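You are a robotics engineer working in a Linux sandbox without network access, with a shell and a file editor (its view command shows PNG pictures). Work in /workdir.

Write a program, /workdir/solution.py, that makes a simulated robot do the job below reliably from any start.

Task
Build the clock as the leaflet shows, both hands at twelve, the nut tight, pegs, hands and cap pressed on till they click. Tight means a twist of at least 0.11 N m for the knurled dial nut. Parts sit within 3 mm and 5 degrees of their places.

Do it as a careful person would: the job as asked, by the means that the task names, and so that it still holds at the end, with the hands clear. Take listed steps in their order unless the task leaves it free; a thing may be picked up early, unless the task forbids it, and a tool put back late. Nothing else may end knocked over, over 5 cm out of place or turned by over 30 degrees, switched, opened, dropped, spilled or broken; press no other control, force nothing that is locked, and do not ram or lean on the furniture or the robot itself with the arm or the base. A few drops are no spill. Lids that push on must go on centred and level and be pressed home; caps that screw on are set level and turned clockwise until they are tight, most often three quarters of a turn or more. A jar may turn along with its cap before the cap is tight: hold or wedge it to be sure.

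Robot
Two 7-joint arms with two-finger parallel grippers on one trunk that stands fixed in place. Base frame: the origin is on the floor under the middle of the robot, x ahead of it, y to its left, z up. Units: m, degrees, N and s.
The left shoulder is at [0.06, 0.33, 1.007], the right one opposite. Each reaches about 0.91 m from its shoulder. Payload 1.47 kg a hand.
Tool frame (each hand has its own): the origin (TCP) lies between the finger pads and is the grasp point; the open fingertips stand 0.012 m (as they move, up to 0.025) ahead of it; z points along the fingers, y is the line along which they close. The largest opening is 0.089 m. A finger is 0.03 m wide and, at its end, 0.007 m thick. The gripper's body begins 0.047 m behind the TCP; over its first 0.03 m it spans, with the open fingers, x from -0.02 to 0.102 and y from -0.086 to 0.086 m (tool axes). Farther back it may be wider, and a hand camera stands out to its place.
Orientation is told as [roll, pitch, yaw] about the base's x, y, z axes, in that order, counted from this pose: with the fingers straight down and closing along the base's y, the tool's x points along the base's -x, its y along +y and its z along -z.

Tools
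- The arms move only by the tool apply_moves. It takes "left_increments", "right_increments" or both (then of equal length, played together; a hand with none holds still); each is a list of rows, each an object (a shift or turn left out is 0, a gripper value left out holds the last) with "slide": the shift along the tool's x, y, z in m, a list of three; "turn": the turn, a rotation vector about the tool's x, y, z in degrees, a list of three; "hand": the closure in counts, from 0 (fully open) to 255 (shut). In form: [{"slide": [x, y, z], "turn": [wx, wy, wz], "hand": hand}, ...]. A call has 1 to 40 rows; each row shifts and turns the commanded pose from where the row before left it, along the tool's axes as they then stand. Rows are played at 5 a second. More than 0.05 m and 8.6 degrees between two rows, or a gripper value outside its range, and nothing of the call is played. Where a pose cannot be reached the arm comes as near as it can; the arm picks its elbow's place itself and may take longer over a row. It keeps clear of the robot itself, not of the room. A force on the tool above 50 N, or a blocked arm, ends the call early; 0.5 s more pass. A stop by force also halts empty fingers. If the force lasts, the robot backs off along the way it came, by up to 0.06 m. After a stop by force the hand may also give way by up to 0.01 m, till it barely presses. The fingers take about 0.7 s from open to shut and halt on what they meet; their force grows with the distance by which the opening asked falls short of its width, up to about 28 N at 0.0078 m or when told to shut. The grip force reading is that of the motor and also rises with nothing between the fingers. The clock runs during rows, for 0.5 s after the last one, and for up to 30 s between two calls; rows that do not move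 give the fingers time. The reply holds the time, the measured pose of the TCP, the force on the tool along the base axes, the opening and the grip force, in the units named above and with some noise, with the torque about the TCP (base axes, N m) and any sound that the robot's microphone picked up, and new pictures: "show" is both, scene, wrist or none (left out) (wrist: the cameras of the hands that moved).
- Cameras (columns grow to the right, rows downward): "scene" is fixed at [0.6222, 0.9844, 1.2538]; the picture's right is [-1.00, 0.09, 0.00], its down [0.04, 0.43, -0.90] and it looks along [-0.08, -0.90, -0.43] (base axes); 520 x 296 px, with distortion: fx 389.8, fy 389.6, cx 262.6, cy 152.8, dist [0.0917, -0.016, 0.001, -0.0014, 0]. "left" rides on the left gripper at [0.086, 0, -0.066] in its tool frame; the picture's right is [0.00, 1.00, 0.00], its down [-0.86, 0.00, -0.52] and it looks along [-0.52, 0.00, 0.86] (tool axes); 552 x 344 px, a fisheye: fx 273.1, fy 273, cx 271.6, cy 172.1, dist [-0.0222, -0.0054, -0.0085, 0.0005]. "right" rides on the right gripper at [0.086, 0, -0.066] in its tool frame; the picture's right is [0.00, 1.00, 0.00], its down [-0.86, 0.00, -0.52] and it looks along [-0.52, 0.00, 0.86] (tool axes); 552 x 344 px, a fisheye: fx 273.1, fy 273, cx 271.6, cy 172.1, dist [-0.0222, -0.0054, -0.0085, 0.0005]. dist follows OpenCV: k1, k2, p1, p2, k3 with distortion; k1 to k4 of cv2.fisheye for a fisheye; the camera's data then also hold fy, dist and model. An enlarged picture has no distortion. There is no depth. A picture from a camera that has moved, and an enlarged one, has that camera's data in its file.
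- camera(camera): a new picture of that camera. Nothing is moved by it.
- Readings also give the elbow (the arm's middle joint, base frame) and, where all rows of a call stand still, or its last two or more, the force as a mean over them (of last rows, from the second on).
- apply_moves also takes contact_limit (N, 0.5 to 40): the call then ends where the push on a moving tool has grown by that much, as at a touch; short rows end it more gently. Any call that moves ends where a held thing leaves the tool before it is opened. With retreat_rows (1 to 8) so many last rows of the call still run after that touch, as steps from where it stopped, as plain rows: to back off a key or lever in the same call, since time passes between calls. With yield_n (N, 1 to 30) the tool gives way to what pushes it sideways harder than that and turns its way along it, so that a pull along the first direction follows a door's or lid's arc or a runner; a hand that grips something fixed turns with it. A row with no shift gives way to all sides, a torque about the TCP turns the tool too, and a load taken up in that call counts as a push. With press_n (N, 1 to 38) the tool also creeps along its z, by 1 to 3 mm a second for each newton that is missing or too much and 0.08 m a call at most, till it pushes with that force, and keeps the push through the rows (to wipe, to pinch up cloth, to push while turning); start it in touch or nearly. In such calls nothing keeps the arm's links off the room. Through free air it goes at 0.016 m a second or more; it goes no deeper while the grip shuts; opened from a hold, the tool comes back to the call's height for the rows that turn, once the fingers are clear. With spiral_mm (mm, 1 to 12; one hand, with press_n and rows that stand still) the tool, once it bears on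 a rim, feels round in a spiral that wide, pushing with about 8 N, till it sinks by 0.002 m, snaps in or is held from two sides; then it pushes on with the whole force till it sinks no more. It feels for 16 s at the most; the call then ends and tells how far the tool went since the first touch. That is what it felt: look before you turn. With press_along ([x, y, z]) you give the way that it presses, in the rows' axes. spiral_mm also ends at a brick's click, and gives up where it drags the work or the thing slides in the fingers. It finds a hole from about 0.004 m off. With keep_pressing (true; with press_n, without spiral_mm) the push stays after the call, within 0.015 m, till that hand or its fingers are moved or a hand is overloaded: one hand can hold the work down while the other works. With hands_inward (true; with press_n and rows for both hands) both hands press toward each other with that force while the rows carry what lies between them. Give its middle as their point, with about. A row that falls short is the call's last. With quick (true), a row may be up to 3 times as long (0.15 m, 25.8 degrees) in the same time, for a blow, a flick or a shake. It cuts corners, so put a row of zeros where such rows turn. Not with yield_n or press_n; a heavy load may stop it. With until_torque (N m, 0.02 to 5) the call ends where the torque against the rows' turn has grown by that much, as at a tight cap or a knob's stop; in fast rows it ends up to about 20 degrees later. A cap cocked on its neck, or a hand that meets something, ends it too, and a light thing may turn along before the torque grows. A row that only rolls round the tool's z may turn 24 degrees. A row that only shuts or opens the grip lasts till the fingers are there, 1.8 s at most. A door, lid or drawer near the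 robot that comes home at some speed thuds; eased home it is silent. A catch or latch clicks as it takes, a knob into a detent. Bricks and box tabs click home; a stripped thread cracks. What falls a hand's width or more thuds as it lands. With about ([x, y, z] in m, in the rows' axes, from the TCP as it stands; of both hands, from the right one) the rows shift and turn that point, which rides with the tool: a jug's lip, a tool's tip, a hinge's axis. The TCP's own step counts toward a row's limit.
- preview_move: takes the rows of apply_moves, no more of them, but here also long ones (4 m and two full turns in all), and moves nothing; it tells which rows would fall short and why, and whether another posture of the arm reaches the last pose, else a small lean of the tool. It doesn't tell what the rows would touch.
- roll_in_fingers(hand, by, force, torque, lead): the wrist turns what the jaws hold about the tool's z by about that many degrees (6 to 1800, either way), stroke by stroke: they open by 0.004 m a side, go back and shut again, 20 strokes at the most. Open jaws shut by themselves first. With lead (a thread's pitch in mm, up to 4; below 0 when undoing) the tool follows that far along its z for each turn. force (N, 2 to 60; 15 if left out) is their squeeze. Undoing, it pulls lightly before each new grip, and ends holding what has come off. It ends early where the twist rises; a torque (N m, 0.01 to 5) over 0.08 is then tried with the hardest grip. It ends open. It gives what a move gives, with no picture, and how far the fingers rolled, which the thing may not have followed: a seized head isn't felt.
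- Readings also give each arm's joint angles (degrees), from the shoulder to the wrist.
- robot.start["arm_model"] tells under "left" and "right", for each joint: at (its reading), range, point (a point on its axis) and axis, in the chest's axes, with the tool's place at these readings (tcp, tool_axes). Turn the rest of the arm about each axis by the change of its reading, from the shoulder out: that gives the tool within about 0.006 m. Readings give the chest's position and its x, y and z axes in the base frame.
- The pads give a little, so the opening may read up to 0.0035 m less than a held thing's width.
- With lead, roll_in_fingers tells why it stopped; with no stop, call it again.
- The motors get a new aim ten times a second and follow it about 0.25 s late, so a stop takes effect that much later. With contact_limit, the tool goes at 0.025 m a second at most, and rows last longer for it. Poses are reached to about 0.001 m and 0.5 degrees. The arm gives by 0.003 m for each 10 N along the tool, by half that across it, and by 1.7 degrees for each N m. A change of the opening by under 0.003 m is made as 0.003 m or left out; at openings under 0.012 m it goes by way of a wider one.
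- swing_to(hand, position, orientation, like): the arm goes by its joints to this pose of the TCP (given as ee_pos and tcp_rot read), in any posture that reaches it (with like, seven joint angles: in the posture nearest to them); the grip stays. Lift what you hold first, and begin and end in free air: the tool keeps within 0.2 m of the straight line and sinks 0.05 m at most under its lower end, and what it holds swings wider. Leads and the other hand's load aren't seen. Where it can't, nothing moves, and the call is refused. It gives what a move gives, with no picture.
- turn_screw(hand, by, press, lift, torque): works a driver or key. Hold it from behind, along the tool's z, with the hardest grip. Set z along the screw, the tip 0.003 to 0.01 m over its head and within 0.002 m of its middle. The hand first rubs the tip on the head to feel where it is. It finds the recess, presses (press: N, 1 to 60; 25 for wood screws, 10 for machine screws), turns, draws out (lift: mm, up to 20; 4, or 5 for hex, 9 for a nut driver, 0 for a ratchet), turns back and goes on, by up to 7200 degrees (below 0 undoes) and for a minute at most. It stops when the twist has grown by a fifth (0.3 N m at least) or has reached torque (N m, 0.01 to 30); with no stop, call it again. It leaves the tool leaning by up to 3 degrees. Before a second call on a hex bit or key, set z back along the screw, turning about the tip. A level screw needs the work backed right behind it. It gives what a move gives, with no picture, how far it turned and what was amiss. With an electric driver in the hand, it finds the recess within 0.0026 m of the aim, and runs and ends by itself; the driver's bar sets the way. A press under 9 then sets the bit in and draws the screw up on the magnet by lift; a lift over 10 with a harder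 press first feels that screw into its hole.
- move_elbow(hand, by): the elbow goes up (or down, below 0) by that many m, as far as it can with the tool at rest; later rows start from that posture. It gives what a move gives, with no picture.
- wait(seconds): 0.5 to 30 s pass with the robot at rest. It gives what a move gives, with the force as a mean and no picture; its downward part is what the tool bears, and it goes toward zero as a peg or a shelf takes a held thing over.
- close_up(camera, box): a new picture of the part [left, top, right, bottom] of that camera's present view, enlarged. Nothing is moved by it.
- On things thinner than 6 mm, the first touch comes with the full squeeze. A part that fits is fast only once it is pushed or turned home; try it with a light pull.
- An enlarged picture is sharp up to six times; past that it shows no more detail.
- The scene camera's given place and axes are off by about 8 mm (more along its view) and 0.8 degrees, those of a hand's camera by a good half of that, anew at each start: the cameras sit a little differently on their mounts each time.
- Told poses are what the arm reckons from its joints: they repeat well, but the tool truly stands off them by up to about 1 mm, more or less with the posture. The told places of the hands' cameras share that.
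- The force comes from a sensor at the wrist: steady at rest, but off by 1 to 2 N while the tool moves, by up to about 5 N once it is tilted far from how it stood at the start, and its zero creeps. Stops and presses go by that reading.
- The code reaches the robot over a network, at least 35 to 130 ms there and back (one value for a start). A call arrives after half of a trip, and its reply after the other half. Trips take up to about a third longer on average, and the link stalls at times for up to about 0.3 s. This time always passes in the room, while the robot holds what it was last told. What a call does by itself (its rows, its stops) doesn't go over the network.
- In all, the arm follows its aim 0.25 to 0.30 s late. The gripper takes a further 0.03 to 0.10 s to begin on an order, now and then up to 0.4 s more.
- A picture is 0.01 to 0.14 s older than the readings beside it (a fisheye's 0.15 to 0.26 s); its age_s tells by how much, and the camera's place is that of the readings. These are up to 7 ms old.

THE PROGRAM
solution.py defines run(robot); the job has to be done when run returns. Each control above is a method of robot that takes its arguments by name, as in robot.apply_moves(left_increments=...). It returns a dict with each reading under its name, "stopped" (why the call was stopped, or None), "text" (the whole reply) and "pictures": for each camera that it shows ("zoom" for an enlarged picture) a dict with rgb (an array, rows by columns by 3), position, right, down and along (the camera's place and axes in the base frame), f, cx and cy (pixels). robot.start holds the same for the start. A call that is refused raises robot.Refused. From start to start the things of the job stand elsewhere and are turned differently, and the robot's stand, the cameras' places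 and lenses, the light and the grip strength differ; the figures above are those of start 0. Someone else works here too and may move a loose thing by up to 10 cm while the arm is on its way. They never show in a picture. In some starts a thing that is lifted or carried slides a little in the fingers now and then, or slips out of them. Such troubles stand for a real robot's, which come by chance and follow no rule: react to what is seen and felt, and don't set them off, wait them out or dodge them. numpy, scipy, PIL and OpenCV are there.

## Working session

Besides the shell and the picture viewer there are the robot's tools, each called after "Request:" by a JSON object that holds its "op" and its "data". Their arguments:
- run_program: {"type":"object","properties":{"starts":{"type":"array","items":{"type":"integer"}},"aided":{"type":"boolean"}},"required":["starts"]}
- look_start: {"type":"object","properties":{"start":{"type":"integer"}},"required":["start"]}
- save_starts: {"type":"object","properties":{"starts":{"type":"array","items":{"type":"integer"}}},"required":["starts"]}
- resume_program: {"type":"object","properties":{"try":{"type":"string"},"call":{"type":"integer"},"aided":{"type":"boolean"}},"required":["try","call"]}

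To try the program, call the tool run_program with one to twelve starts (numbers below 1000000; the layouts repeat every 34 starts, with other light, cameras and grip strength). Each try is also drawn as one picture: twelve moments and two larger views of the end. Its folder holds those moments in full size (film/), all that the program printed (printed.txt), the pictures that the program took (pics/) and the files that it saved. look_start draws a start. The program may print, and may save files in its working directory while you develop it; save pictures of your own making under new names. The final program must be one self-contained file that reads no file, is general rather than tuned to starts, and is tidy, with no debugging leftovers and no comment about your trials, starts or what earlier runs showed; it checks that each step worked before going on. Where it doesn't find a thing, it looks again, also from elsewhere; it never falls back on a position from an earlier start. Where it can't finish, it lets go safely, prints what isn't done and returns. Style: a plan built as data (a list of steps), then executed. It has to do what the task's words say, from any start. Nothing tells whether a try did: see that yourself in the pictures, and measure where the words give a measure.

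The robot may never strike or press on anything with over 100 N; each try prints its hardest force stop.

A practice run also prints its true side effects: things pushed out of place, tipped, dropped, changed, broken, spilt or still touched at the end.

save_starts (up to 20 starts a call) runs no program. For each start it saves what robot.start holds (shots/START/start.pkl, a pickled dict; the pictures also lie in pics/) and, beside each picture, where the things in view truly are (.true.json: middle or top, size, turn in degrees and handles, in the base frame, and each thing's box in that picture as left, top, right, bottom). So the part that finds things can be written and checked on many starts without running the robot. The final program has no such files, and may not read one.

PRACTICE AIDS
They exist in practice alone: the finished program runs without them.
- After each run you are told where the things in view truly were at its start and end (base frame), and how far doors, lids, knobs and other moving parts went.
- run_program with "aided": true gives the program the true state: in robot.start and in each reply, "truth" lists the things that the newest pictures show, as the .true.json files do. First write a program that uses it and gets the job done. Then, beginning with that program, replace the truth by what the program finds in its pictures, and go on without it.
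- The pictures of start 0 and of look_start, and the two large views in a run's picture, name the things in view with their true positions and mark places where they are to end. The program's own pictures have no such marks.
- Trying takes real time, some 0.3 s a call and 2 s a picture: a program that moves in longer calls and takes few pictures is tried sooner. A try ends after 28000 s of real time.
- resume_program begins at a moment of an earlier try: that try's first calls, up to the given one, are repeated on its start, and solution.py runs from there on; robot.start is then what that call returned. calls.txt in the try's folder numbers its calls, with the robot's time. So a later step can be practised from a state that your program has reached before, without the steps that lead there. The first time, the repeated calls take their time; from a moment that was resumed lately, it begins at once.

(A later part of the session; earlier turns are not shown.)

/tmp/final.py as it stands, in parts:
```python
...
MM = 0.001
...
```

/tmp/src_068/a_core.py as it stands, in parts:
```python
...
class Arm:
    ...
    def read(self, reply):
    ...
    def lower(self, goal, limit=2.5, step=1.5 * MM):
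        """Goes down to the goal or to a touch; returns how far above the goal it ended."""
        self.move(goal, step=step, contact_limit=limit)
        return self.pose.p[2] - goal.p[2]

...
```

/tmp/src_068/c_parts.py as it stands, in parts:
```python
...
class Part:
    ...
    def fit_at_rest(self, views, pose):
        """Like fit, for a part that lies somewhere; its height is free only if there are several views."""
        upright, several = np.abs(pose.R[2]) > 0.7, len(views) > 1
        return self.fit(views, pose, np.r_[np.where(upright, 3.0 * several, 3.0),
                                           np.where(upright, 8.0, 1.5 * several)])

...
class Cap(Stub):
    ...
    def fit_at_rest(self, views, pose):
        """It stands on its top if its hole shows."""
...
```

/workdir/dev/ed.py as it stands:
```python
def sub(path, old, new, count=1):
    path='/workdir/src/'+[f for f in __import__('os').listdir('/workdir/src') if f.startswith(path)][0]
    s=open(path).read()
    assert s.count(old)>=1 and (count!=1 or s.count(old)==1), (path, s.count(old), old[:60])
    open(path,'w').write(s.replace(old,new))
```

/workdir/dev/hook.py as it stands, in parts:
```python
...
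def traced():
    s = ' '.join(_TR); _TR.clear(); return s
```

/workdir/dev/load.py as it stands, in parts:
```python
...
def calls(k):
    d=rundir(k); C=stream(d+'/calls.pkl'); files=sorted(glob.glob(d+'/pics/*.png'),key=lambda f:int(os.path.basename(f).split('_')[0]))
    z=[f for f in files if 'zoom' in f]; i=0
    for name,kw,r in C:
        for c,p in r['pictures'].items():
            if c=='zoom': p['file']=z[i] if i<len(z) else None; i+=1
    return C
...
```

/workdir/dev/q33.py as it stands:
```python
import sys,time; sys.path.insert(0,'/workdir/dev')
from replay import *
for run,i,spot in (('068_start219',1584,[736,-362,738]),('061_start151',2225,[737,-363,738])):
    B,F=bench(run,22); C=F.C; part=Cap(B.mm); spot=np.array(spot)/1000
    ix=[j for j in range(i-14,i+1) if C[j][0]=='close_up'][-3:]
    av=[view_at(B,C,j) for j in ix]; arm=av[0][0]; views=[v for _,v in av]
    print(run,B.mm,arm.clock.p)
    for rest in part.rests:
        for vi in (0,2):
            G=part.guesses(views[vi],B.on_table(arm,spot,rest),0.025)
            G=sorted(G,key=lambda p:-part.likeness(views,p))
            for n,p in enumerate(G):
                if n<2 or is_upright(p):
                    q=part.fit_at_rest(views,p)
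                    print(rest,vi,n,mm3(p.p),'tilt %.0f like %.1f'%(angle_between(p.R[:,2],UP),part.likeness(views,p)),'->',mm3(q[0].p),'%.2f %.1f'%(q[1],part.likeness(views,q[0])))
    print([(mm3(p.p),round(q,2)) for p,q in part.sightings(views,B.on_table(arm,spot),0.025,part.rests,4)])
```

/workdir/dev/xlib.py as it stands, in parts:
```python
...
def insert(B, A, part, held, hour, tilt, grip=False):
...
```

```bash
cd /workdir && python - <<'E'
import sys; sys.path.insert(0,'dev')
from ed import sub
sub('c','''        return sorted((max((self.fit_at_rest(views, guess) for guess in group[:tries]), key=merit)
                       for group in groups[:12]), key=merit, reverse=True)
''','''        chosen = lambda group: group[:tries] + list(filter(is_upright, group[tries:]))[:len(views) > 1]
        return sorted((max((self.fit_at_rest(views, guess) for guess in chosen(group)), key=merit)
                       for group in groups[:12]), key=merit, reverse=True)
''')
E
python dev/q33.py | grep "^\["; grep -h "=====\|\] press\|\] sits\|TROUBLE" runs/068_start213/log.txt | sed -n 8,48p | cut -c1-150; grep -n "class FitPeg" -A92 src/f_steps.py
```

```text
[([736.7, -358.3, 734.9], np.float64(0.95))]
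[([737.9, -358.7, 735.6], np.float64(0.97))]
[171 210s] sits ([0.0, -0.7, 0.3], [0.0, 0.0, 0.1]) 1.0 23.7
[171 210s] ===== 5 put the dial on cpu 12
[210 276s] sits ([0.0, 0.0, 0.2], [-0.0, 0.2, -0.0])
[210 276s] ===== 6 press an orange peg in at 12 cpu 14
[254 330s] press 0:-0 2:1.1 5:1.9 6:2.2 7:5.1 9:5.4 12:6.1 14:6.5 16:7 14:11 [-0.6, -0.3, -11.0] True
[262 338s] sits ([-0.6, -0.3, 3.2], [-0.0, -0.0, -0.4]) 0.56 28.3
[262 338s] ===== 7 press an orange peg in at 3 cpu 16
[308 394s] press 0:-0 3:0.4 5:1.1 7:1.8 7:4 9:4.5 11:5.2 15:6.1 17:7 16:10.4 [-0.3, -0.6, -10.4] True
[316 402s] sits ([-0.5, 0.8, 9.1], [-0.0, -0.0, -0.6]) 0.59 27.2
[316 402s] ===== 8 press an orange peg in at 6 cpu 18
[409 528s] press 0:-0 3:1 5:2 4:5.1 8:5.4 11:6.1 13:6.8 11:11.4 [-0.9, 0.2, -11.4] True
[417 536s] sits ([0.8, 0.0, 9.1], [0.0, 0.0, 0.3]) 0.61 27.9
[417 536s] ===== 9 press an orange peg in at 9 cpu 21
[448 578s] TROUBLE the fingers hold more than the orange peg
[457 587s] sits ([0.1, 0.6, 13.8], [-0.0, 0.0, -0.0]) 0.1 1.8
[547 709s] press 0:-0 2:0.2 5:1.4 7:1.9 7:4.1 10:4.9 12:5.2 15:5.9 18:6.9 20:7.7 18:11.1 [-0.1, 1.8, -11.1] True
[555 717s] sits ([-0.7, -1.1, 8.4], [0.0, -0.0, -0.3]) 0.69 27.9
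[555 717s] ===== 10 press a teal peg in at 1 cpu 28
[600 774s] press 0:-0 3:-0.1 5:0.5 7:1.5 6:4.1 10:4.5 13:5 15:5.5 18:6.1 16:10.5 [-1.2, -0.1, -10.5] True
[608 782s] sits ([-0.5, -0.2, 3.7], [-0.0, -0.0, 1.3]) 0.57 29.2
[608 782s] ===== 11 press a teal peg in at 2 cpu 30
[733 951s] press 0:-0 3:0.1 5:0.6 7:1.3 6:4.5 9:4.5 12:4.7 15:5 17:5.3 19:5.8 21:6.2 19:10.5 [-0.1, 0.1, -10.5] True
[741 961s] sits ([-0.3, -0.9, -0.1], [-0.0, -0.0, 0.6]) 0.53 28.1
[741 961s] ===== 12 press a teal peg in at 4 cpu 36
[833 1094s] press 0:-0 3:0.5 4:1 4:3.8 8:4.8 10:5.3 12:5.5 15:6.3 12:10.2 [-0.4, 0.2, -10.2] True
[841 1102s] sits ([0.1, 1.1, 8.4], [-0.0, 0.0, 0.3]) 0.61 26.8
[841 1102s] ===== 13 press a teal peg in at 5 cpu 44
[937 1235s] press 0:-0 3:0.3 5:1.1 7:1.6 11:2.3 11:5 14:5.1 17:5.5 20:5.9 22:6.3 25:7.7 23:11.8 [-2.1, 0.7, -11.8] False
[945 1243s] sits ([0.3, 0.7, 9.5], [-0.0, 0.0, -0.0]) 0.58 27.0
[945 1243s] ===== 14 press a teal peg in at 7 cpu 48
[1011 1338s] press 0:-0 3:0.8 5:1.9 4:4.5 8:5 11:5.9 13:6.4 15:6.6 14:11 [-0.2, 0.2, -11.0] True
[1017 1345s] sits ([0.9, -0.7, 8.7], [0.0, 0.0, 0.2]) 0.73 28.0
[1017 1345s] ===== 15 press a teal peg in at 8 cpu 50
[1147 1529s] press 0:-0 3:0.9 5:1.6 7:2.1 7:4.8 11:5.2 14:5.4 17:5.8 21:6.7 22:6.9 26:7.1 23:11 [-0.2, 0.2, -11.0] True
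[1155 1538s] sits ([0.3, -1.0, 8.8], [0.0, 0.0, 0.0]) 0.67 26.5
[1155 1538s] ===== 16 press a teal peg in at 10 cpu 59
[1202 1599s] press 0:-0 3:0.3 5:1.7 8:2.2 6:5 10:5 13:5.5 15:6 16:6.3 19:6.5 18:10.5 [-0.8, -0.2, -10.5] True
[1210 1608s] sits ([-1.2, -1.1, 7.1], [0.0, -0.0, -0.0]) 0.56 29.0
[1210 1608s] ===== 17 press a teal peg in at 11 cpu 61
[1279 1703s] press 0:-0 3:0.1 5:0.9 4:4.2 8:4.4 10:4.8 12:5.2 14:5.7 17:6.2 14:10.4 [-0.5, 0.1, -10.4] True
[1287 1711s] sits ([-0.2, -0.1, 3.9], [0.0, -0.0, -0.4]) 0.55 28.9
390:class FitPeg(Pressed):
391-    lows, tilts, travel = (2.0,), (25, 35, 45, 55), Peg.stem
392-
393-    def __init__(self, bench, colour, hour):
394-        super().__init__(bench)
395-        self.part, self.hour = Peg(bench.mm, colour), hour
396-
397-    def home(self, arm):
398-        return Pose(self.bench.hole(arm, self.hour))
399-
400-    def tilt_for(self, arm):
401-        """The least lean with which an arm reaches the hole; None if it does not."""
402-        home, width = self.home(arm), self.part.width * self.part.mm
403-        return next((tilt for tilt in range(30, 61, 5) if self.can_place(
404-            arm, Grip(self.part, home, pinch(home.p, arm.bearing(home.p), tilt, width), width, 0))), None)
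405-
406-    def grips(self, arm, pose):
407-        if abs(pose.R[2, 2]) < 0.15 and self.tilt_for(self.bench.other(arm)):
408-            return stem_grips(self.part, pose)
409-        return super().grips(arm, pose)
410-
411-    def place(self):
412-        bench, arm, stem = self.bench, self.take(), Peg.stem * self.bench.mm
413-        if arm.grip.width < Peg.radius * bench.mm:
414-            arm = self.arm = bench.hand_over(arm, self.tilt_for(bench.other(arm)))
415-        hole = self.home(arm).p
416-        bench.travel(arm, self.goal(arm, arm.grip, Pose(hole)) + (0.033 * UP - 0.02 * level(arm.bearing(hole))))
417-        view = arm.view(hole, 0.03)
418-        holes = dark_holes(Chart(view, Pose(hole), 0.01, 0.15 * MM), 2.9 * bench.mm)
419-        log('hole', mm3(holes - hole))
420-        show(view, [], 'hole')
421-        if not len(holes):
422-            raise Trouble(f"the hole at {self.hour} is not where it was")
423-        bench.look_in_hand(arm, Crown(self.part), (2, 2, 0.3, 1, 1, 0))
424-        goal = self.goal(arm, arm.grip, Pose(holes[0]))
425-        beside = goal + 5.5 * MM * unit((arm.clock.p - hole) * [1, 1, 0])
426-        arm.move(beside + (stem + 6 * MM) * UP, step=0.01)
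427-        face = arm.lower(beside)
428-        log('face %.1f' % ((face - stem) * 1000))
429-        arm.rise(2 * MM)
430-        self.press_in_grip(bench.feel_in(arm, goal, face + 2 * MM, face - 0.9 * MM, 2 * MM))
431-
432-    def sits(self):
433-        """A peg that has fallen on the dial may cover a hole, so it is the next to be taken."""
434-        if super().sits():
435-            return True
436-        bench, arm = self.bench, self.arm
437-        view = arm.view(bench.on_clock(arm, DIAL_TOP).p, 0.125)
438-        for doubts, pose in bench.spot(arm, view, self.part, arm.clock.p)[::-1]:
439-            if doubts < 1 and apart(pose.p, arm.clock.p) < DIAL_RADIUS * bench.mm:
440-                bench.laid[self.part.name] = pose.p
441-        return False
442-
443-    def fasten(self):
444-        super().fasten()
445-        self.bench.pegs[self.hour] = self.part.colour
446-        self.bench.laid.pop(self.part.name, None)
447-
448-
449-class FitBrassWasher(FitWasher):
450-    kind, seat, rest, slack = BrassWasher, DIAL_TOP, 4.6, 2.5
451-    lows, tilts = (-3.0,), (35, 45, 52)
452-
453-    def sits(self):
454-        return self.is_seen(Gleam(self.part))
455-
456-
457-class FitNut(Threaded):
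458-    kind, seat, rest, slack = Nut, 29.0, 1.0, 5.5
459-    twist = 0.13                   # N m, to be read at least
460-    missing = True                 # from above the washer looks like the nut; the fingers tell them apart
461-
462-    def place(self):
463-        self.take()
464-        self.missing = False
465-        super().place()
466-
467-    def sits(self):
468-        return not self.missing and self.is_seen(Gleam(self.part))
469-
470-    def at_nut(self, arm, turn, tilt):
471-        """The tool's pose with the TCP on the shaft and the fingertips on the dial beside the nut."""
472-        foot = self.bench.on_clock(arm, DIAL_TOP).p
473-        pose = Pose(foot, lean(arm.bearing(foot) + turn, tilt))
474-        return pose + (foot[2] - lowest(pose, finger_boxes(self.part.width * self.part.mm))) * UP
475-
476-    def turn(self, arm, angles, **options):
477-        """Turns clockwise about the shaft, pushing down so that the case stays put."""
478-        down = -arm.pose.R.T @ UP
479-        return arm.play([{"turn": (angle * down).tolist()} for angle in angles],
480-                        press_n=7, press_along=down.tolist(), **options)
481-
482-    @staticmethod
```

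```bash
cd /workdir && grep -n "class Pressed" -A62 src/f_steps.py; grep -n "calibrated" runs/068_start213/log.txt; python dev/cl.py 068_start213 926 940 | cut -c1-260; grep -n "    def press" -B0 -A50 src/a_core.py
```

```text
368:class Pressed(Step):
369-    """A part that is pushed home till it clicks: in the grip first, and then with the fingertips."""
370-
371-    astride, clicked = 0.0, False
372-
373-    def press_in_grip(self, height):
374-        arm, arm.clicked = self.arm, False
375-        point, arm.grip = arm.grip.held.p, None
376-        arm.press(26, height + 2 * MM, point)
377-        self.bench.release(arm)
378-        self.clicked = arm.clicked
379-
380-    def fasten(self):
381-        if not self.clicked:
382-            arm = self.arm = self.bench.arm_for(self.home(self.arm).p)
383-            arm.clicked, top = False, self.home(arm).p + self.part.height * self.bench.mm * UP
384-            height = self.bench.push_home(arm, top, self.astride, self.travel * self.bench.mm)
385-            self.clicked = arm.clicked or -3 * MM < height < -1.0 * MM
386-            if not (self.clicked and self.sits()):
387-                raise Trouble(f"the {self.part.name} has not clicked")
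388-
389-
390-class FitPeg(Pressed):
391-    lows, tilts, travel = (2.0,), (25, 35, 45, 55), Peg.stem
392-
393-    def __init__(self, bench, colour, hour):
394-        super().__init__(bench)
395-        self.part, self.hour = Peg(bench.mm, colour), hour
396-
397-    def home(self, arm):
398-        return Pose(self.bench.hole(arm, self.hour))
399-
400-    def tilt_for(self, arm):
401-        """The least lean with which an arm reaches the hole; None if it does not."""
402-        home, width = self.home(arm), self.part.width * self.part.mm
403-        return next((tilt for tilt in range(30, 61, 5) if self.can_place(
404-            arm, Grip(self.part, home, pinch(home.p, arm.bearing(home.p), tilt, width), width, 0))), None)
405-
406-    def grips(self, arm, pose):
407-        if abs(pose.R[2, 2]) < 0.15 and self.tilt_for(self.bench.other(arm)):
408-            return stem_grips(self.part, pose)
409-        return super().grips(arm, pose)
410-
411-    def place(self):
412-        bench, arm, stem = self.bench, self.take(), Peg.stem * self.bench.mm
413-        if arm.grip.width < Peg.radius * bench.mm:
414-            arm = self.arm = bench.hand_over(arm, self.tilt_for(bench.other(arm)))
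415-        hole = self.home(arm).p
416-        bench.travel(arm, self.goal(arm, arm.grip, Pose(hole)) + (0.033 * UP - 0.02 * level(arm.bearing(hole))))
417-        view = arm.view(hole, 0.03)
418-        holes = dark_holes(Chart(view, Pose(hole), 0.01, 0.15 * MM), 2.9 * bench.mm)
419-        log('hole', mm3(holes - hole))
420-        show(view, [], 'hole')
421-        if not len(holes):
422-            raise Trouble(f"the hole at {self.hour} is not where it was")
423-        bench.look_in_hand(arm, Crown(self.part), (2, 2, 0.3, 1, 1, 0))
424-        goal = self.goal(arm, arm.grip, Pose(holes[0]))
425-        beside = goal + 5.5 * MM * unit((arm.clock.p - hole) * [1, 1, 0])
426-        arm.move(beside + (stem + 6 * MM) * UP, step=0.01)
427-        face = arm.lower(beside)
428-        log('face %.1f' % ((face - stem) * 1000))
429-        arm.rise(2 * MM)
430-        self.press_in_grip(bench.feel_in(arm, goal, face + 2 * MM, face - 0.9 * MM, 2 * MM))
2:[26 29s] calibrated left ([667.8, -2.4, 731.2], [0.0, 0.0, -0.8]) 0.001042431700049677
3:[53 59s] calibrated right ([667.5, -3.0, 730.8], [0.0, 0.0, -0.8]) 0.0010428809938013716
926 apply l 10 {'contact_limit': 2.5} [0.6086, -0.03, 0.7994] [-0.2, 30.0, 146.5] F [1.1, 0.5, 1.2] w 0.0127 stopped in row 5 (left hand): the force on the too
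927 apply l 4  [0.6082, -0.0297, 0.7991] [-0.2, 30.4, 146.5] F [3.0, -0.3, 4.2] w 0.0127 
928 apply l 4  [0.6082, -0.0297, 0.7983] [-0.2, 30.5, 146.5] F [2.3, 0.2, 6.4] w 0.0127 
929 apply l 4  [0.608, -0.0296, 0.7978] [-0.2, 30.7, 146.4] F [2.4, -0.4, 8.6] w 0.0127 
930 apply l 4  [0.6081, -0.0295, 0.7971] [-0.2, 30.8, 146.4] F [1.0, 0.2, 11.8] w 0.0127 
931 apply l 4  [0.6076, -0.0295, 0.7944] [-0.2, 31.0, 146.4] F [1.7, 0.1, 12.6] w 0.0127 
932 apply l 4  [0.6075, -0.0295, 0.7943] [-0.2, 31.2, 146.4] F [2.2, 0.1, 14.7] w 0.0127 
933 apply l 4  [0.6075, -0.0295, 0.7939] [-0.2, 31.2, 146.4] F [0.5, 1.3, 18.4] w 0.0127 
934 apply l 4  [0.6074, -0.0293, 0.7935] [-0.2, 31.5, 146.4] F [0.1, 0.9, 21.7] w 0.0127 
935 apply l 4  [0.6071, -0.0291, 0.7931] [-0.2, 31.9, 146.4] F [2.2, -0.1, 23.1] w 0.0127 
936 apply l 4  [0.6071, -0.0291, 0.7917] [-0.2, 31.9, 146.4] F [0.9, 0.7, 26.1] w 0.0127 
937 apply l 4  [0.6057, -0.0287, 0.7876] [-0.2, 31.9, 146.4] F [2.1, -0.7, 23.8] w 0.0127 
938 apply l 5  [0.6053, -0.0285, 0.7877] [-0.2, 30.1, 146.4] F [3.4, -0.3, 1.6] w 0.0127 
939 apply l 2  [0.6046, -0.0285, 0.788] [0.0, 29.6, 146.4] F [0.6, 0.6, 1.4] w 0.0196 
940 apply l 7  [0.6048, -0.0284, 0.8328] [0.0, 29.6, 146.4] F [0.8, 0.4, 0.9] w 0.0196 
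545:    def press(self, most, travel, point):
546-        """Pushes down in steps until a click, keeping a point of the tool from wandering; returns its way down."""
547-        start, spot, idle, pushed = self.pose.p, self.pose(point), self.force, np.zeros(3)
548-        for _ in range(24):
549-            load, moved = self.force - idle, self.pose(point) - spot
550-            trace(round(load[2]), round(-1000 * moved[2], 1))
551-            if self.clicked or load[2] > most or -moved[2] > travel or np.linalg.norm(moved[:2]) > 3 * MM:
552-                break
553-            if np.linalg.norm(pushed - moved) > 0.03:
554-                if most > 30:
555-                    self.bear_down(most - 3, pushed)
556-                break
557-            step = self.give(3.0) + (0.3 * load * MM - 0.6 * moved) * [1, 1, 0]
558-            self.shift(step, step=1.5 * MM)
559-            pushed += step
560-        log('press', traced(), mm3(moved), self.clicked)
561-        with suppress(Trouble):                        # a part that sits fast may hold the hand back
562-            self.shift(self.pose.p - start - pushed, step=6 * MM)
563-        return -moved[2]
564-
565-    def bear_down(self, load, way):
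566-        """The rest of a push in one go; a far-stretched arm gives so much that the call ends as blocked."""
567-        with suppress(Trouble):
568-            self.move(self.pose, rest=12, press_n=load, press_along=(unit(way) @ self.pose.R).tolist())
569-        log('bore down', self.clicked, self.force)
570-
571-    @staticmethod
572-    def counts(opening):
573-        return int(np.clip(round(255 * (1 - opening / WIDEST)), 0, 255))
574-
575-    def holds(self):
576-        """Whether the fingers still squeeze something of the gripped part's width; rubber is too soft to feel."""
577-        width = self.grip.width
578-        fits = max(0.5 * width, width - 6 * MM) < self.opening < width + 3 * MM
579-        return self.grip.part.soft or fits and self.squeeze > 3
580-
581-    def jaws(self, opening, rest=1):
582-        with suppress(Trouble):                        # rubber that buckles in the grip is reported as lost
583-            self.play([{"hand": self.counts(opening)}] + [{"slide": [0, 0, 0]}] * rest)
584-
585-    # -- sight
586-
587-    @property
588-    def told_mount(self):
589-        return Pose(np.mean([mount.p for mount in self.told_mounts], axis=0),
590-                    Rotation.from_matrix([mount.R for mount in self.told_mounts]).mean().as_matrix())
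591-
592-    @property
593-    def mount(self):
594-        """The camera's place on the tool."""
595-        return self.told_mount.nudged(self.mount_error)
```

```bash
cd /workdir && python - <<'E'
import sys; sys.path.insert(0,'dev')
from load import *
C=calls('068_start213')
for i in range(935,941):
    t=C[i][2]['text']; print(i,[l for l in t.split('\n') if 'sound' in l.lower() or 'click' in l.lower()])
E
ls runs/068_start213 | grep -v "^d[0-9]\|state_"; grep -c . runs/068_start213/printed.txt; cat runs/068_start213/printed.txt | tail -5
```

```text
935 []
936 []
937 []
938 []
939 []
940 []
calls.pkl
calls.txt
film
film.png
log.txt
pics
printed.txt
solution.py
2
  trouble: the fingers hold more than the orange peg
built
```

```bash
cd /workdir && python - <<'E'
import sys; sys.path.insert(0,'dev')
from load import *
C=calls('068_start213')
for i in list(range(935,941))+[1010,1011,1012]:
    r=C[i][2]; print(i,{k:v for k,v in r.items() if 'sound' in k or 'hear' in k}, r['text'][-120:].replace('\n',' | '))
E
grep -n "clicked" src/a_core.py; grep "\] clock" runs/068_start213/log.txt | sed -n 8,30p
```

```text
935 {} .0, -230.0] | chest position: [-0.0003, 0.0, 1.007] | chest axes: [[1.0, 0.0, 0.0004], [0.0, 1.0, 0.0], [-0.0004, 0.0, 1.0]]
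936 {} .0, -230.0] | chest position: [-0.0003, 0.0, 1.007] | chest axes: [[1.0, 0.0, 0.0005], [0.0, 1.0, 0.0], [-0.0005, 0.0, 1.0]]
937 {} .0, -230.0] | chest position: [-0.0003, 0.0, 1.007] | chest axes: [[1.0, 0.0, 0.0004], [0.0, 1.0, 0.0], [-0.0004, 0.0, 1.0]]
938 {'heard': 'snap'} -230.0] | chest position: [0.0001, 0.0, 1.007] | chest axes: [[1.0, 0.0, 0.0], [0.0, 1.0, 0.0], [0.0, 0.0, 1.0]] | heard: snap
939 {} of: [230.0, -230.0] | chest position: [0.0001, 0.0, 1.007] | chest axes: [[1.0, 0.0, 0.0], [0.0, 1.0, 0.0], [0.0, 0.0, 1.0]]
940 {} of: [220.0, -220.0] | chest position: [0.0001, 0.0, 1.007] | chest axes: [[1.0, 0.0, 0.0], [0.0, 1.0, 0.0], [0.0, 0.0, 1.0]]
1010 {} .0, -230.0] | chest position: [-0.0002, 0.0, 1.007] | chest axes: [[1.0, 0.0, 0.0003], [0.0, 1.0, 0.0], [-0.0003, 0.0, 1.0]]
1011 {'heard': 'snap'} ion: [-0.0001, -0.0001, 1.007] | chest axes: [[1.0, 0.0, 0.0002], [0.0, 1.0, 0.0001], [-0.0002, -0.0001, 1.0]] | heard: snap
1012 {} of: [230.0, -230.0] | chest position: [0.0001, 0.0, 1.007] | chest axes: [[1.0, 0.0, 0.0], [0.0, 1.0, 0.0], [0.0, 0.0, 1.0]]
412:        self.grip, self.clicked = None, False
427:        self.clicked |= "snap" in reply["text"] or "click" in reply["text"]
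551:            if self.clicked or load[2] > most or -moved[2] > travel or np.linalg.norm(moved[:2]) > 3 * MM:
560:        log('press', traced(), mm3(moved), self.clicked)
569:        log('bore down', self.clicked, self.force)
[261 338s] clock right [-0.7, -0.5, 0.0] -0.93
[315 402s] clock right [-0.3, -0.4, 0.0] -1.28
[416 536s] clock left [-1.1, 0.3, 0.0] -1.96
[456 587s] clock right [0.1, -0.2, 0.0] -2.02
[554 717s] clock left [-0.1, 1.5, 0.0] -1.91
[607 782s] clock right [-1.1, -0.3, 0.0] -2.39
[740 961s] clock left [0.0, 0.8, 0.0] -2.4
[840 1102s] clock left [-0.4, -0.2, 0.0] -2.94
[944 1243s] clock left [-1.7, -0.1, 0.0] -3.28
[1016 1345s] clock left [-0.9, 0.7, 0.0] -3.4
[1154 1538s] clock left [-0.2, 0.1, 0.0] -3.04
[1209 1608s] clock right [-0.8, -0.1, 0.0] -2.74
[1286 1711s] clock left [-1.3, 0.4, 0.0] -1.85
[1327 1762s] clock left [0.0, -0.2, 0.0] -1.9
[1381 1834s] clock right [0.0, 0.0, 0.0] -2.07
[1384 1836s] clock right [0.0, 0.0, 0.0] -2.07
[1575 2185s] clock right [-0.4, 0.6, 0.0] -2.17
[1628 2248s] clock right [0.1, -0.3, 0.0] -2.14
[1631 2250s] clock right [-0.2, 0.0, 0.0] -2.22
[1676 2305s] clock right [-0.2, -0.3, 0.0] -2.3
[1727 2365s] clock right [0.0, 0.3, 0.0] -2.22
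```

```bash
cd /workdir && ls runs/068_start213/film; python - <<'E'
import re,glob
for f in sorted(glob.glob('/workdir/runs/06[1-8]_start*/log.txt')):
    L=open(f).read().split('\n'); name=f.split('/')[-2]
    for i,l in enumerate(L):
        if '] press' in l and l.endswith('False'):
            nxt=[]
            for x in L[i+1:]:
                if '=====' in x: break
                nxt.append(x)
            print(name,l.split(']')[0],l[-62:], 'fingertips' if any('fingertips' in x for x in nxt) else 'LATE' if 'fingertips' not in L[i-1] else 'tips-last')
E
```

```text
00_0s.png
01_71s.png
02_121s.png
03_242s.png
04_375s.png
05_637s.png
06_784s.png
07_1072s.png
08_1320s.png
09_1801s.png
10_2102s.png
11_2369s.png
061_start150 [1005 1378s 7 16:5.8 20:6.4 23:6.7 25:7.5 25:10.5 [-1.1, 0.9, -10.5] False fingertips
061_start152 [574 805s 7 18:6.7 21:7.5 24:7.9 26:8.1 25:11.6 [-0.6, 2.2, -11.6] False fingertips
061_start153 [256 350s 6.6 19:7.5 20:7.7 24:8.3 26:8.4 28:8.5 [1.1, -0.4, -8.5] False fingertips
061_start170 [513 677s 5.9 18:6.3 20:6.9 23:7.3 24:7.9 26:8.4 [-1.5, 1.2, -8.4] False fingertips
061_start171 [364 477s :5.9 16:6.5 19:7.2 21:7.2 24:7.3 27:7.6 [1.2, 0.7, -7.6] False fingertips
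065_start146 [41 349s  2:0.8 3:2.3 4:4.8 7:5.8 8:6.2 11:7.2 [-0.4, -0.3, -7.2] False fingertips
065_start146 [57 370s press 0:-0 2:-0.3 5:-0.2 8:0.3 10:0.3 [-0.6, -0.1, -0.3] False fingertips
065_start146 [77 400s press 0:-0 2:-0.2 5:-0.1 8:0.5 10:0.6 [-0.9, -0.2, -0.6] False fingertips
065_start146 [97 430s 0s] press 0:-0 2:0 6:0.1 8:0.3 11:0.8 [-0.9, -0.1, -0.8] False fingertips
065_start146 [214 585s ss 0:-0 3:-0 4:0.5 7:1.3 8:1.6 11:2.2 [-0.4, -0.2, -2.2] False fingertips
065_start146 [330 737s ss 0:-0 2:0.1 5:0.9 6:1.2 8:1.6 10:2.3 [-0.3, 0.1, -2.3] False fingertips
065_start146 [454 899s -0 2:-0.1 4:0.4 6:1.3 7:3.6 8:4 11:4.5 [-1.0, 0.5, -4.5] False fingertips
065_start146 [472 926s ] press 0:-0 3:0.2 6:0.5 8:0.6 11:0.9 [-0.9, -0.1, -0.9] False tips-last
065_start146 [539 1016s 016s] press 0:-0 3:0.5 5:1 7:1.8 9:2.3 [-0.2, 0.3, -2.3] False LATE
066_start172 [272 367s :5 15:5.2 17:5.7 19:6.4 21:6.7 22:7.1 [-0.2, -0.5, -7.1] False fingertips
066_start172 [1080 1509s :5.5 13:6 16:6.8 21:7.2 23:7.3 27:7.6 [-0.9, -0.4, -7.6] False fingertips
066_start173 [274 380s :4.5 15:5.5 17:5.8 19:6.2 20:6.1 23:6.5 [0.2, 0.6, -6.5] False fingertips
066_start174 [307 439s 5.9 16:6.1 18:6.5 20:7.2 22:7.5 24:7.7 [-0.1, 0.3, -7.7] False fingertips
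066_start174 [439 634s :4.9 15:5.5 17:6.3 18:6.1 21:7 23:7.2 [-0.8, -1.2, -7.2] False fingertips
066_start174 [715 1030s 22:6.6 24:7.3 24:8.2 24:11.1 26:12.8 [-1.1, -0.2, -12.8] False fingertips
066_start176 [360 489s :5.8 17:6 19:6.4 21:6.6 23:7.3 25:7.5 [-0.9, -0.5, -7.5] False fingertips
066_start178 [350 493s :4.9 14:5.2 16:5.5 17:6.4 19:6.8 21:6.8 [0.3, 1.0, -6.8] False fingertips
066_start179 [560 789s 6:5.3 17:6 19:6.9 22:7.4 24:7.4 26:7.6 [-1.1, 1.5, -7.6] False fingertips
066_start180 [314 445s 1 11:5.2 13:6 15:6.2 17:6.6 19:6.8 21:7 [0.4, 0.5, -7.0] False fingertips
066_start180 [342 490s 0.8 18:1.1 20:1.2 22:1.3 25:1.9 27:2.2 [1.4, -0.2, -2.2] False fingertips
066_start180 [471 676s .9 15:4.9 17:5.4 18:5.9 20:6.5 22:6.6 [-0.7, -1.3, -6.6] False fingertips
066_start180 [601 868s 5 18:6.7 20:7.7 22:8.1 24:8.6 24:11.7 [-2.5, 0.3, -11.7] False fingertips
066_start182 [256 364s .3 19:7 22:7.3 25:8.2 25:10.2 24:12.6 [0.0, -0.6, -12.6] False fingertips
066_start182 [384 549s .3 16:6.3 19:6.8 22:6.9 24:6.9 26:7.1 [-0.8, -1.4, -7.1] False fingertips
066_start183 [320 440s :5.1 16:5.9 18:6.6 20:6.6 23:6.9 25:7.4 [0.6, 0.8, -7.4] False fingertips
066_start183 [596 790s  16:6.2 18:6.6 20:7 23:7.5 24:8 27:8.1 [-0.9, 1.0, -8.1] False fingertips
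067_start177 [307 428s :5.9 18:6.7 20:6.9 22:7.6 24:9 26:10.6 [0.0, 0.4, -10.6] False fingertips
067_start185 [435 578s 7 19:7.1 22:7.5 24:7.6 25:9.4 25:11.3 [-1.9, 0.6, -11.3] False fingertips
067_start186 [321 445s 4.7 14:5 17:5.6 19:6 21:6.8 24:7 26:7.2 [0.5, 0.3, -7.2] False fingertips
067_start204 [913 1228s 4.9 17:5.6 19:5.6 23:5.9 24:7.1 27:8.4 [-1.3, 0.5, -8.4] False fingertips
067_start206 [1061 1453s .9 13:5.3 15:5.3 19:5.8 21:6.6 26:7.1 [-0.2, -0.1, -7.1] False LATE
068_start209 [312 424s 14:5.6 16:6 18:6.3 20:6.5 23:6.9 25:7.4 [1.0, 0.6, -7.4] False fingertips
068_start210 [361 489s :5 15:5.3 18:5.7 19:5.9 21:7.2 23:7.1 [-0.8, -0.9, -7.1] False fingertips
068_start210 [978 1315s 5.4 17:5.6 20:6.2 23:6.5 25:7 23:11.6 [-1.0, 0.5, -11.6] False fingertips
068_start211 [303 420s :5.3 18:5.8 19:6.2 22:6.4 25:6.7 28:6.7 [0.9, 0.6, -6.7] False fingertips
068_start212 [392 540s :6.2 18:7 21:7.2 23:7.2 25:8.6 28:8.6 [-1.1, -1.3, -8.6] False fingertips
068_start212 [414 574s :0.1 6:0.3 9:0.4 13:0.3 14:0.9 18:1.5 [-0.8, -2.9, -1.5] False fingertips
068_start213 [937 1235s 1 17:5.5 20:5.9 22:6.3 25:7.7 23:11.8 [-2.1, 0.7, -11.8] False LATE
068_start214 [425 588s .3 18:7.2 19:6.8 21:7.6 24:7.9 25:8.1 [-0.9, -1.4, -8.1] False fingertips
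068_start214 [859 1183s 4.5 15:5.1 17:5.4 18:5.5 21:5.9 22:5.9 [-1.3, 0.8, -5.9] False fingertips
068_start218 [293 423s :5.5 16:5.9 17:6.4 20:6.8 22:7.3 25:7.4 [0.8, 0.3, -7.4] False fingertips
```

```bash
cd /workdir && grep -n "clicked" src/f_steps.py src/e_bench.py; sed -n 1,112p src/f_steps.py; sed -n 560,631p src/f_steps.py
```

```text
src/f_steps.py:371:    astride, clicked = 0.0, False
src/f_steps.py:374:        arm, arm.clicked = self.arm, False
src/f_steps.py:378:        self.clicked = arm.clicked
src/f_steps.py:381:        if not self.clicked:
src/f_steps.py:383:            arm.clicked, top = False, self.home(arm).p + self.part.height * self.bench.mm * UP
src/f_steps.py:385:            self.clicked = arm.clicked or -3 * MM < height < -1.0 * MM
src/f_steps.py:386:            if not (self.clicked and self.sits()):
src/f_steps.py:387:                raise Trouble(f"the {self.part.name} has not clicked")


# ---------------------------------------------------------------- the steps

class Step:
    """One step of the leaflet: a part is put in its place, seen to sit there, and made fast."""

    kind, seat = None, 0.0         # the kind of part, and the height of its underside in the clock
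    travel = 0.0                   # how much higher it may sit until it is made fast
    lows, tilts = (1.2, 3.0, 4.5), (32, 42, 22, 52)

    def __init__(self, bench):
        self.bench, self.arm = bench, bench.right
        self.part = self.kind and self.kind(bench.mm)

    def attempt(self, again):
        held = any(arm.grip and not arm.grip.part.soft for arm in self.bench.arms)
        if held or not (again and self.part and self.sits()):
            self.place()
            if not self.sits():
                raise Trouble("the part does not sit in its place")
        self.bench.left.grip = self.bench.right.grip = None
        self.fasten()

    def place(self):
        raise NotImplementedError

    def fasten(self):
        pass

    def give_up(self):
        """Puts down what is still held."""
        for arm in self.bench.arms:
            if arm.grip:
                self.bench.lay_down(arm, *self.bench.free_room(arm))

    def home(self, arm):
        """The part's pose in the finished clock."""
        return self.bench.on_clock(arm, self.seat)

    def goal(self, arm, grip, home):
        return grip.tool(home) if self.part.keyed else grip.upright(home.p, arm.bearing(home.p))

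    def can_place(self, arm, grip):
        goal = self.goal(arm, grip, self.home(arm))
        return arm.reaches(goal + [0.004, 0, -0.01]) and arm.reaches(goal + [0.004, 0, 0.07])

    def stances(self, arm, pose):
        """How high on the part the pads' corners may stand (mm), and how the tool may lean."""
        return self.lows, self.tilts

    def grips(self, arm, pose):
        """The grips with which this arm can take the part from its pose into the clock."""
        if not is_level(pose):
            return []
        heading = heading_of(pose.R[:, 0]) if self.part.keyed else arm.bearing(pose.p)
        return [grip for grip in upright_grips(self.part, pose, heading, *self.stances(arm, pose))
                if self.can_place(arm, grip)]

    def take(self):
        self.arm = self.bench.take(self.part, self.grips)
        return self.arm

    def is_seen(self, part, lifts=(0.0,)):
        """Looks whether the part is in its place, or higher by one of the lifts."""
        self.bench.sight_clock(self.arm)
        home = self.home(self.arm)
        view = self.arm.view(home.p, part.extent + 0.01)
        pose, quality = max((part.fit([view], home + lift * part.mm * UP, (1, 1, 3, 0, 0, 4)) for lift in lifts),
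                            key=lambda fit: fit[1])
        log('sits', pstr(home.inverse() @ pose), round(quality, 2), round(part.likeness([view], pose), 1))
        show(view, [part.solid(pose)], 'sits')
        self.turned = home.turn_to(pose)[2]
        return self.looks_right(view, pose, quality) and apart(pose.p, home.p) < 2.5 * MM

    def looks_right(self, view, pose, quality):
        return quality > 0.4

    def sits(self):
        return self.is_seen(self.part, {0.0, self.travel / 2, self.travel})


class FindCase(Step):
    """The case stays where it stands; it serves to calibrate the cameras."""

    def place(self):
        for arm in (self.bench.left, self.bench.right):
            self.bench.calibrate_arm(arm)

    def sits(self):
        return np.linalg.norm(self.bench.left.clock.p - self.bench.right.clock.p) < 4 * MM


class SurveyPegs(Step):
    """A look over the pegs tells where their tray is, and the shades of their paints in this light."""

    def place(self):
        bench, self.shades = self.bench, {"orange": [], "teal": []}
        for shift in [(-0.06, -0.28), (-0.06, -0.36), (-0.06, -0.18), (0.03, -0.3)]:
            spot = bench.middle + [*shift, 0]
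            arm, view = bench.overview(spot)
            show(view, [], 'over')
            for colour, shades in self.shades.items():
                peg = Peg(bench.mm, colour)
                poses = sorted((pose for _, pose in bench.spot(arm, view, peg, spot)),
                               key=lambda pose: -peg.likeness([view], pose))
                shades += [view.shade_at(pose(circle(3, peg.height / 2) * bench.mm)) for pose in poses[:3]]
            if self.sits():
                for arm in bench.arms:
                    arm.shades.update({colour: tuple(np.median(shades, axis=0))
                                       for colour, shades in self.shades.items()})
                log('shades', {colour: np.round(shades, 2).tolist() for colour, shades in self.shades.items()})
class FitMinuteHand(FitHand):
    kind, seat, slack, travel = MinuteHand, 45.4, 9.0, 13.0


class FitCap(Threaded, Pressed):
    kind, seat, travel = Cap, 52.3, 7.0

    def look_in_hand(self, arm):
        self.bench.look_in_hand(arm, Crown(self.part), (2, 2, 0.3, 1, 1, 0))

    def looks_right(self, view, pose, quality):
        """It hides the minute hand's hub."""
        return quality > 0.4 and self.part.tint_on_top(view, pose, "blue") < 0.2

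    def place(self):
        goal, arm = self.over_shaft(), self.arm
        beside = goal + 4.2 * self.bench.mm * goal.R[:, 1]
        arm.settle(beside + 0.01 * UP, 0.4 * MM, 3)
        tip = arm.lower(beside)
        log('tip %.1f' % (tip * 1000))
        arm.rise(2 * MM)
        self.press_in_grip(self.bench.feel_in(arm, goal, tip + 2 * MM, tip - 1.2 * MM, 0.9 * MM))


# ---------------------------------------------------------------- the job

PLAN = [
    ("find the case", FindCase),
    ("look over the pegs", SurveyPegs),
    ("clear the table round the case", ClearRoundCase),
    ("put the movement in the case", FitMovement),
    ("put the rubber washer on the shaft", FitRubberWasher),
    ("put the dial on", FitDial),
    *[(f"press an orange peg in at {hour}", FitPeg, "orange", hour) for hour in (12, 3, 6, 9)],
    *[(f"press a teal peg in at {hour}", FitPeg, "teal", hour) for hour in (1, 2, 4, 5, 7, 8, 10, 11)],
    ("put the brass washer on the shaft", FitBrassWasher),
    ("screw the nut tight", FitNut),
    ("press the hour hand on at twelve", FitHourHand),
    ("press the minute hand on at twelve", FitMinuteHand),
    ("press the cap on", FitCap),
]
TRIES = 12


def succeeds(robot, action, *details):
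    try:
        action(*details)
        return True
    except (Trouble, robot.Refused) as trouble:
        log('TROUBLE', trouble)
        print("  trouble:", trouble)
        return False


def carry_out(robot, step):
    """Does a step, again if need be, or else lets go safely; tells whether it is done."""
    for count in range(TRIES):
        if succeeds(robot, step.attempt, count > 0):
            return True
        any(succeeds(robot, step.bench.recover) for _ in range(3))
    succeeds(robot, step.give_up)
    return False


def run(robot):
    bench, left_over = Bench(robot), []
    for name, kind, *details in PLAN:
        if left_over or not carry_out(robot, kind(bench, *details)):
            left_over.append(name)
    for arm in bench.arms:
        succeeds(robot, bench.park, arm)
    print("Not done: " + "; ".join(left_over) if left_over else "The clock is built.")
```

```bash
cd /workdir && sed -n 505,559p src/f_steps.py
```

```text
        opening = self.part.width * bench.mm + 8 * MM
        bench.sight_clock(arm)
        tilt = next((tilt for tilt in range(6, 40, 2) if arm.reaches(self.at_nut(arm, 60, tilt) + [0.004, 0, -0.008])
                     and arm.reaches(self.at_nut(arm, -60, tilt) + [0.004, 0, -0.008])), 40)
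        start, stiff = self.at_nut(arm, 60, tilt), False
        bench.travel(arm, start + 0.04 * UP, opening=opening)
        arm.settle(start + 0.02 * UP, 0.4 * MM, 3)
        face = arm.lower(start + -4 * MM * UP, 3, 2.5 * MM) - 4 * MM
        log('face %.1f' % (face * 1000))
        if face > 3 * MM:
            raise Trouble("the nut is not where it was")
        start += (face + 2 * MM) * UP
        for stroke in range(36):
            arm.settle(start, 0.35 * MM, 3)
            idle = self.idle_twist(arm) if stiff else 0.0
            arm.jaws(0)
            if arm.opening < opening - 0.012:
                self.missing = stroke == 0
                raise Trouble("the nut is not in the fingers")
            tight = stiff and self.try_twist(arm, idle) > self.twist
            stiff = not stiff and bool(self.turn(arm, [5] * 24, until_torque=0.11)["stopped"])
            log('stroke', tilt, stiff, tight, arm.moment, mm3(arm.pose.p - start.p))
            arm.pause()
            arm.jaws(opening)
            if tight:
                return arm.rise(0.05)
            arm.move(start + MM * UP, rest=0)
        raise Trouble("the nut does not get tight")


class FitHand(Threaded, Pressed):
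    astride = 7 * MM

    def place(self):
        if not self.arm.grip:                          # the case may have turned with the nut
            self.bench.sight_clock(self.arm)
        height, arm = self.thread(), self.arm
        self.look_in_hand(arm)
        hand = arm.pose @ arm.grip.held
        log('askew %.1f' % hand.turn_to(arm.clock)[2])
        if abs(hand.turn_to(arm.clock)[2]) > 1.5:
            arm.move(arm.pose.turned(UP, hand.turn_to(arm.clock)[2], hand.p), sweep=2)
        self.press_in_grip(height)

    def fasten(self):
        super().fasten()
        self.bench.landmark = self.part, self.seat
        if abs(self.turned) > 5.5:
            raise Trouble(f"the {self.part.name} does not point at twelve")


class FitHourHand(FitHand):
    kind, seat, slack, travel = HourHand, 38.0, 5.5, 7.0
```

```bash
cd /workdir && python - <<'E'
import sys; sys.path.insert(0,'dev')
from ed import sub
sub('a','''        self.grip, self.clicked = None, False
''','''        self.grip, self.clicked, self.clicked_under_load = None, False, False
''')
sub('a','''        log('press', traced(), mm3(moved), self.clicked)
''','''        log('press', traced(), mm3(moved), self.clicked)
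        self.clicked_under_load = self.clicked
''')
sub('f','''    astride, clicked = 0.0, False
''','''    astride, clicked, firm = 0.0, False, False
''')
sub('f','''        self.clicked = arm.clicked

    def fasten(self):
        if not self.clicked:
''','''        self.clicked, self.firm = arm.clicked, arm.clicked_under_load

    def fasten(self):
        if not self.firm:
''')
sub('f','''            self.clicked = arm.clicked or -3 * MM < height < -1.0 * MM
''','''            self.clicked = self.firm = self.clicked or arm.clicked or -3 * MM < height < -1.0 * MM
''')
E
python dev/final.py && cp solution.py /tmp/final_069.py && head -40 solution.py && grep -n "log(\|show(\|trace(\|keep(\|open(" solution.py
```

```text
unused in layers 858 {'pose'}
unused in may_rest 871 {'rest', 'pose', 'view'}
unused in layers 944 {'pose'}
unused in guesses 969 {'half', 'view'}
unused in layers 1152 {'pose'}
unused in stances 1902 {'pose', 'arm'}
unused in looks_right 1928 {'pose', 'view'}
unused in look_in_hand 2091 {'arm'}
never read []
undefined set()
solution.py 2464 lines
"""Builds the toy clock of the leaflet with two arms and their hand cameras."""
from contextlib import suppress
from itertools import product

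import cv2
import numpy as np
from scipy.ndimage import binary_erosion, binary_fill_holes, binary_opening, distance_transform_edt, map_coordinates
from scipy.optimize import least_squares
from scipy.spatial.transform import Rotation

MM = 0.001
UP = np.array([0.0, 0.0, 1.0])
FINGERS_DOWN = np.diag([-1.0, 1.0, -1.0])
WIDEST = 0.0888


class Trouble(Exception):
    """Something did not work out; the step may be tried again."""


class OutOfSight(Trouble):
    """No camera can be brought over a place."""


# ---------------------------------------------------------------- geometry

def unit(v):
    v = np.asarray(v, float)
    return v / np.linalg.norm(v)


def spin(axis, degrees):
    return Rotation.from_rotvec(unit(axis) * np.radians(degrees)).as_matrix()


def level(heading):
    """The horizontal unit vector with this heading."""
    return np.array([np.cos(np.radians(heading)), np.sin(np.radians(heading)), 0.0])


176:        self.light = np.log(smooth.mean(axis=2) + 15.0)
177:        self.warmth = np.log(smooth[..., :2].sum(axis=2) + 30.0) - 0.6 * np.log(smooth[..., 2] + 15.0)
625:    return np.log(rgb.mean(axis=-1) + 15.0)
```

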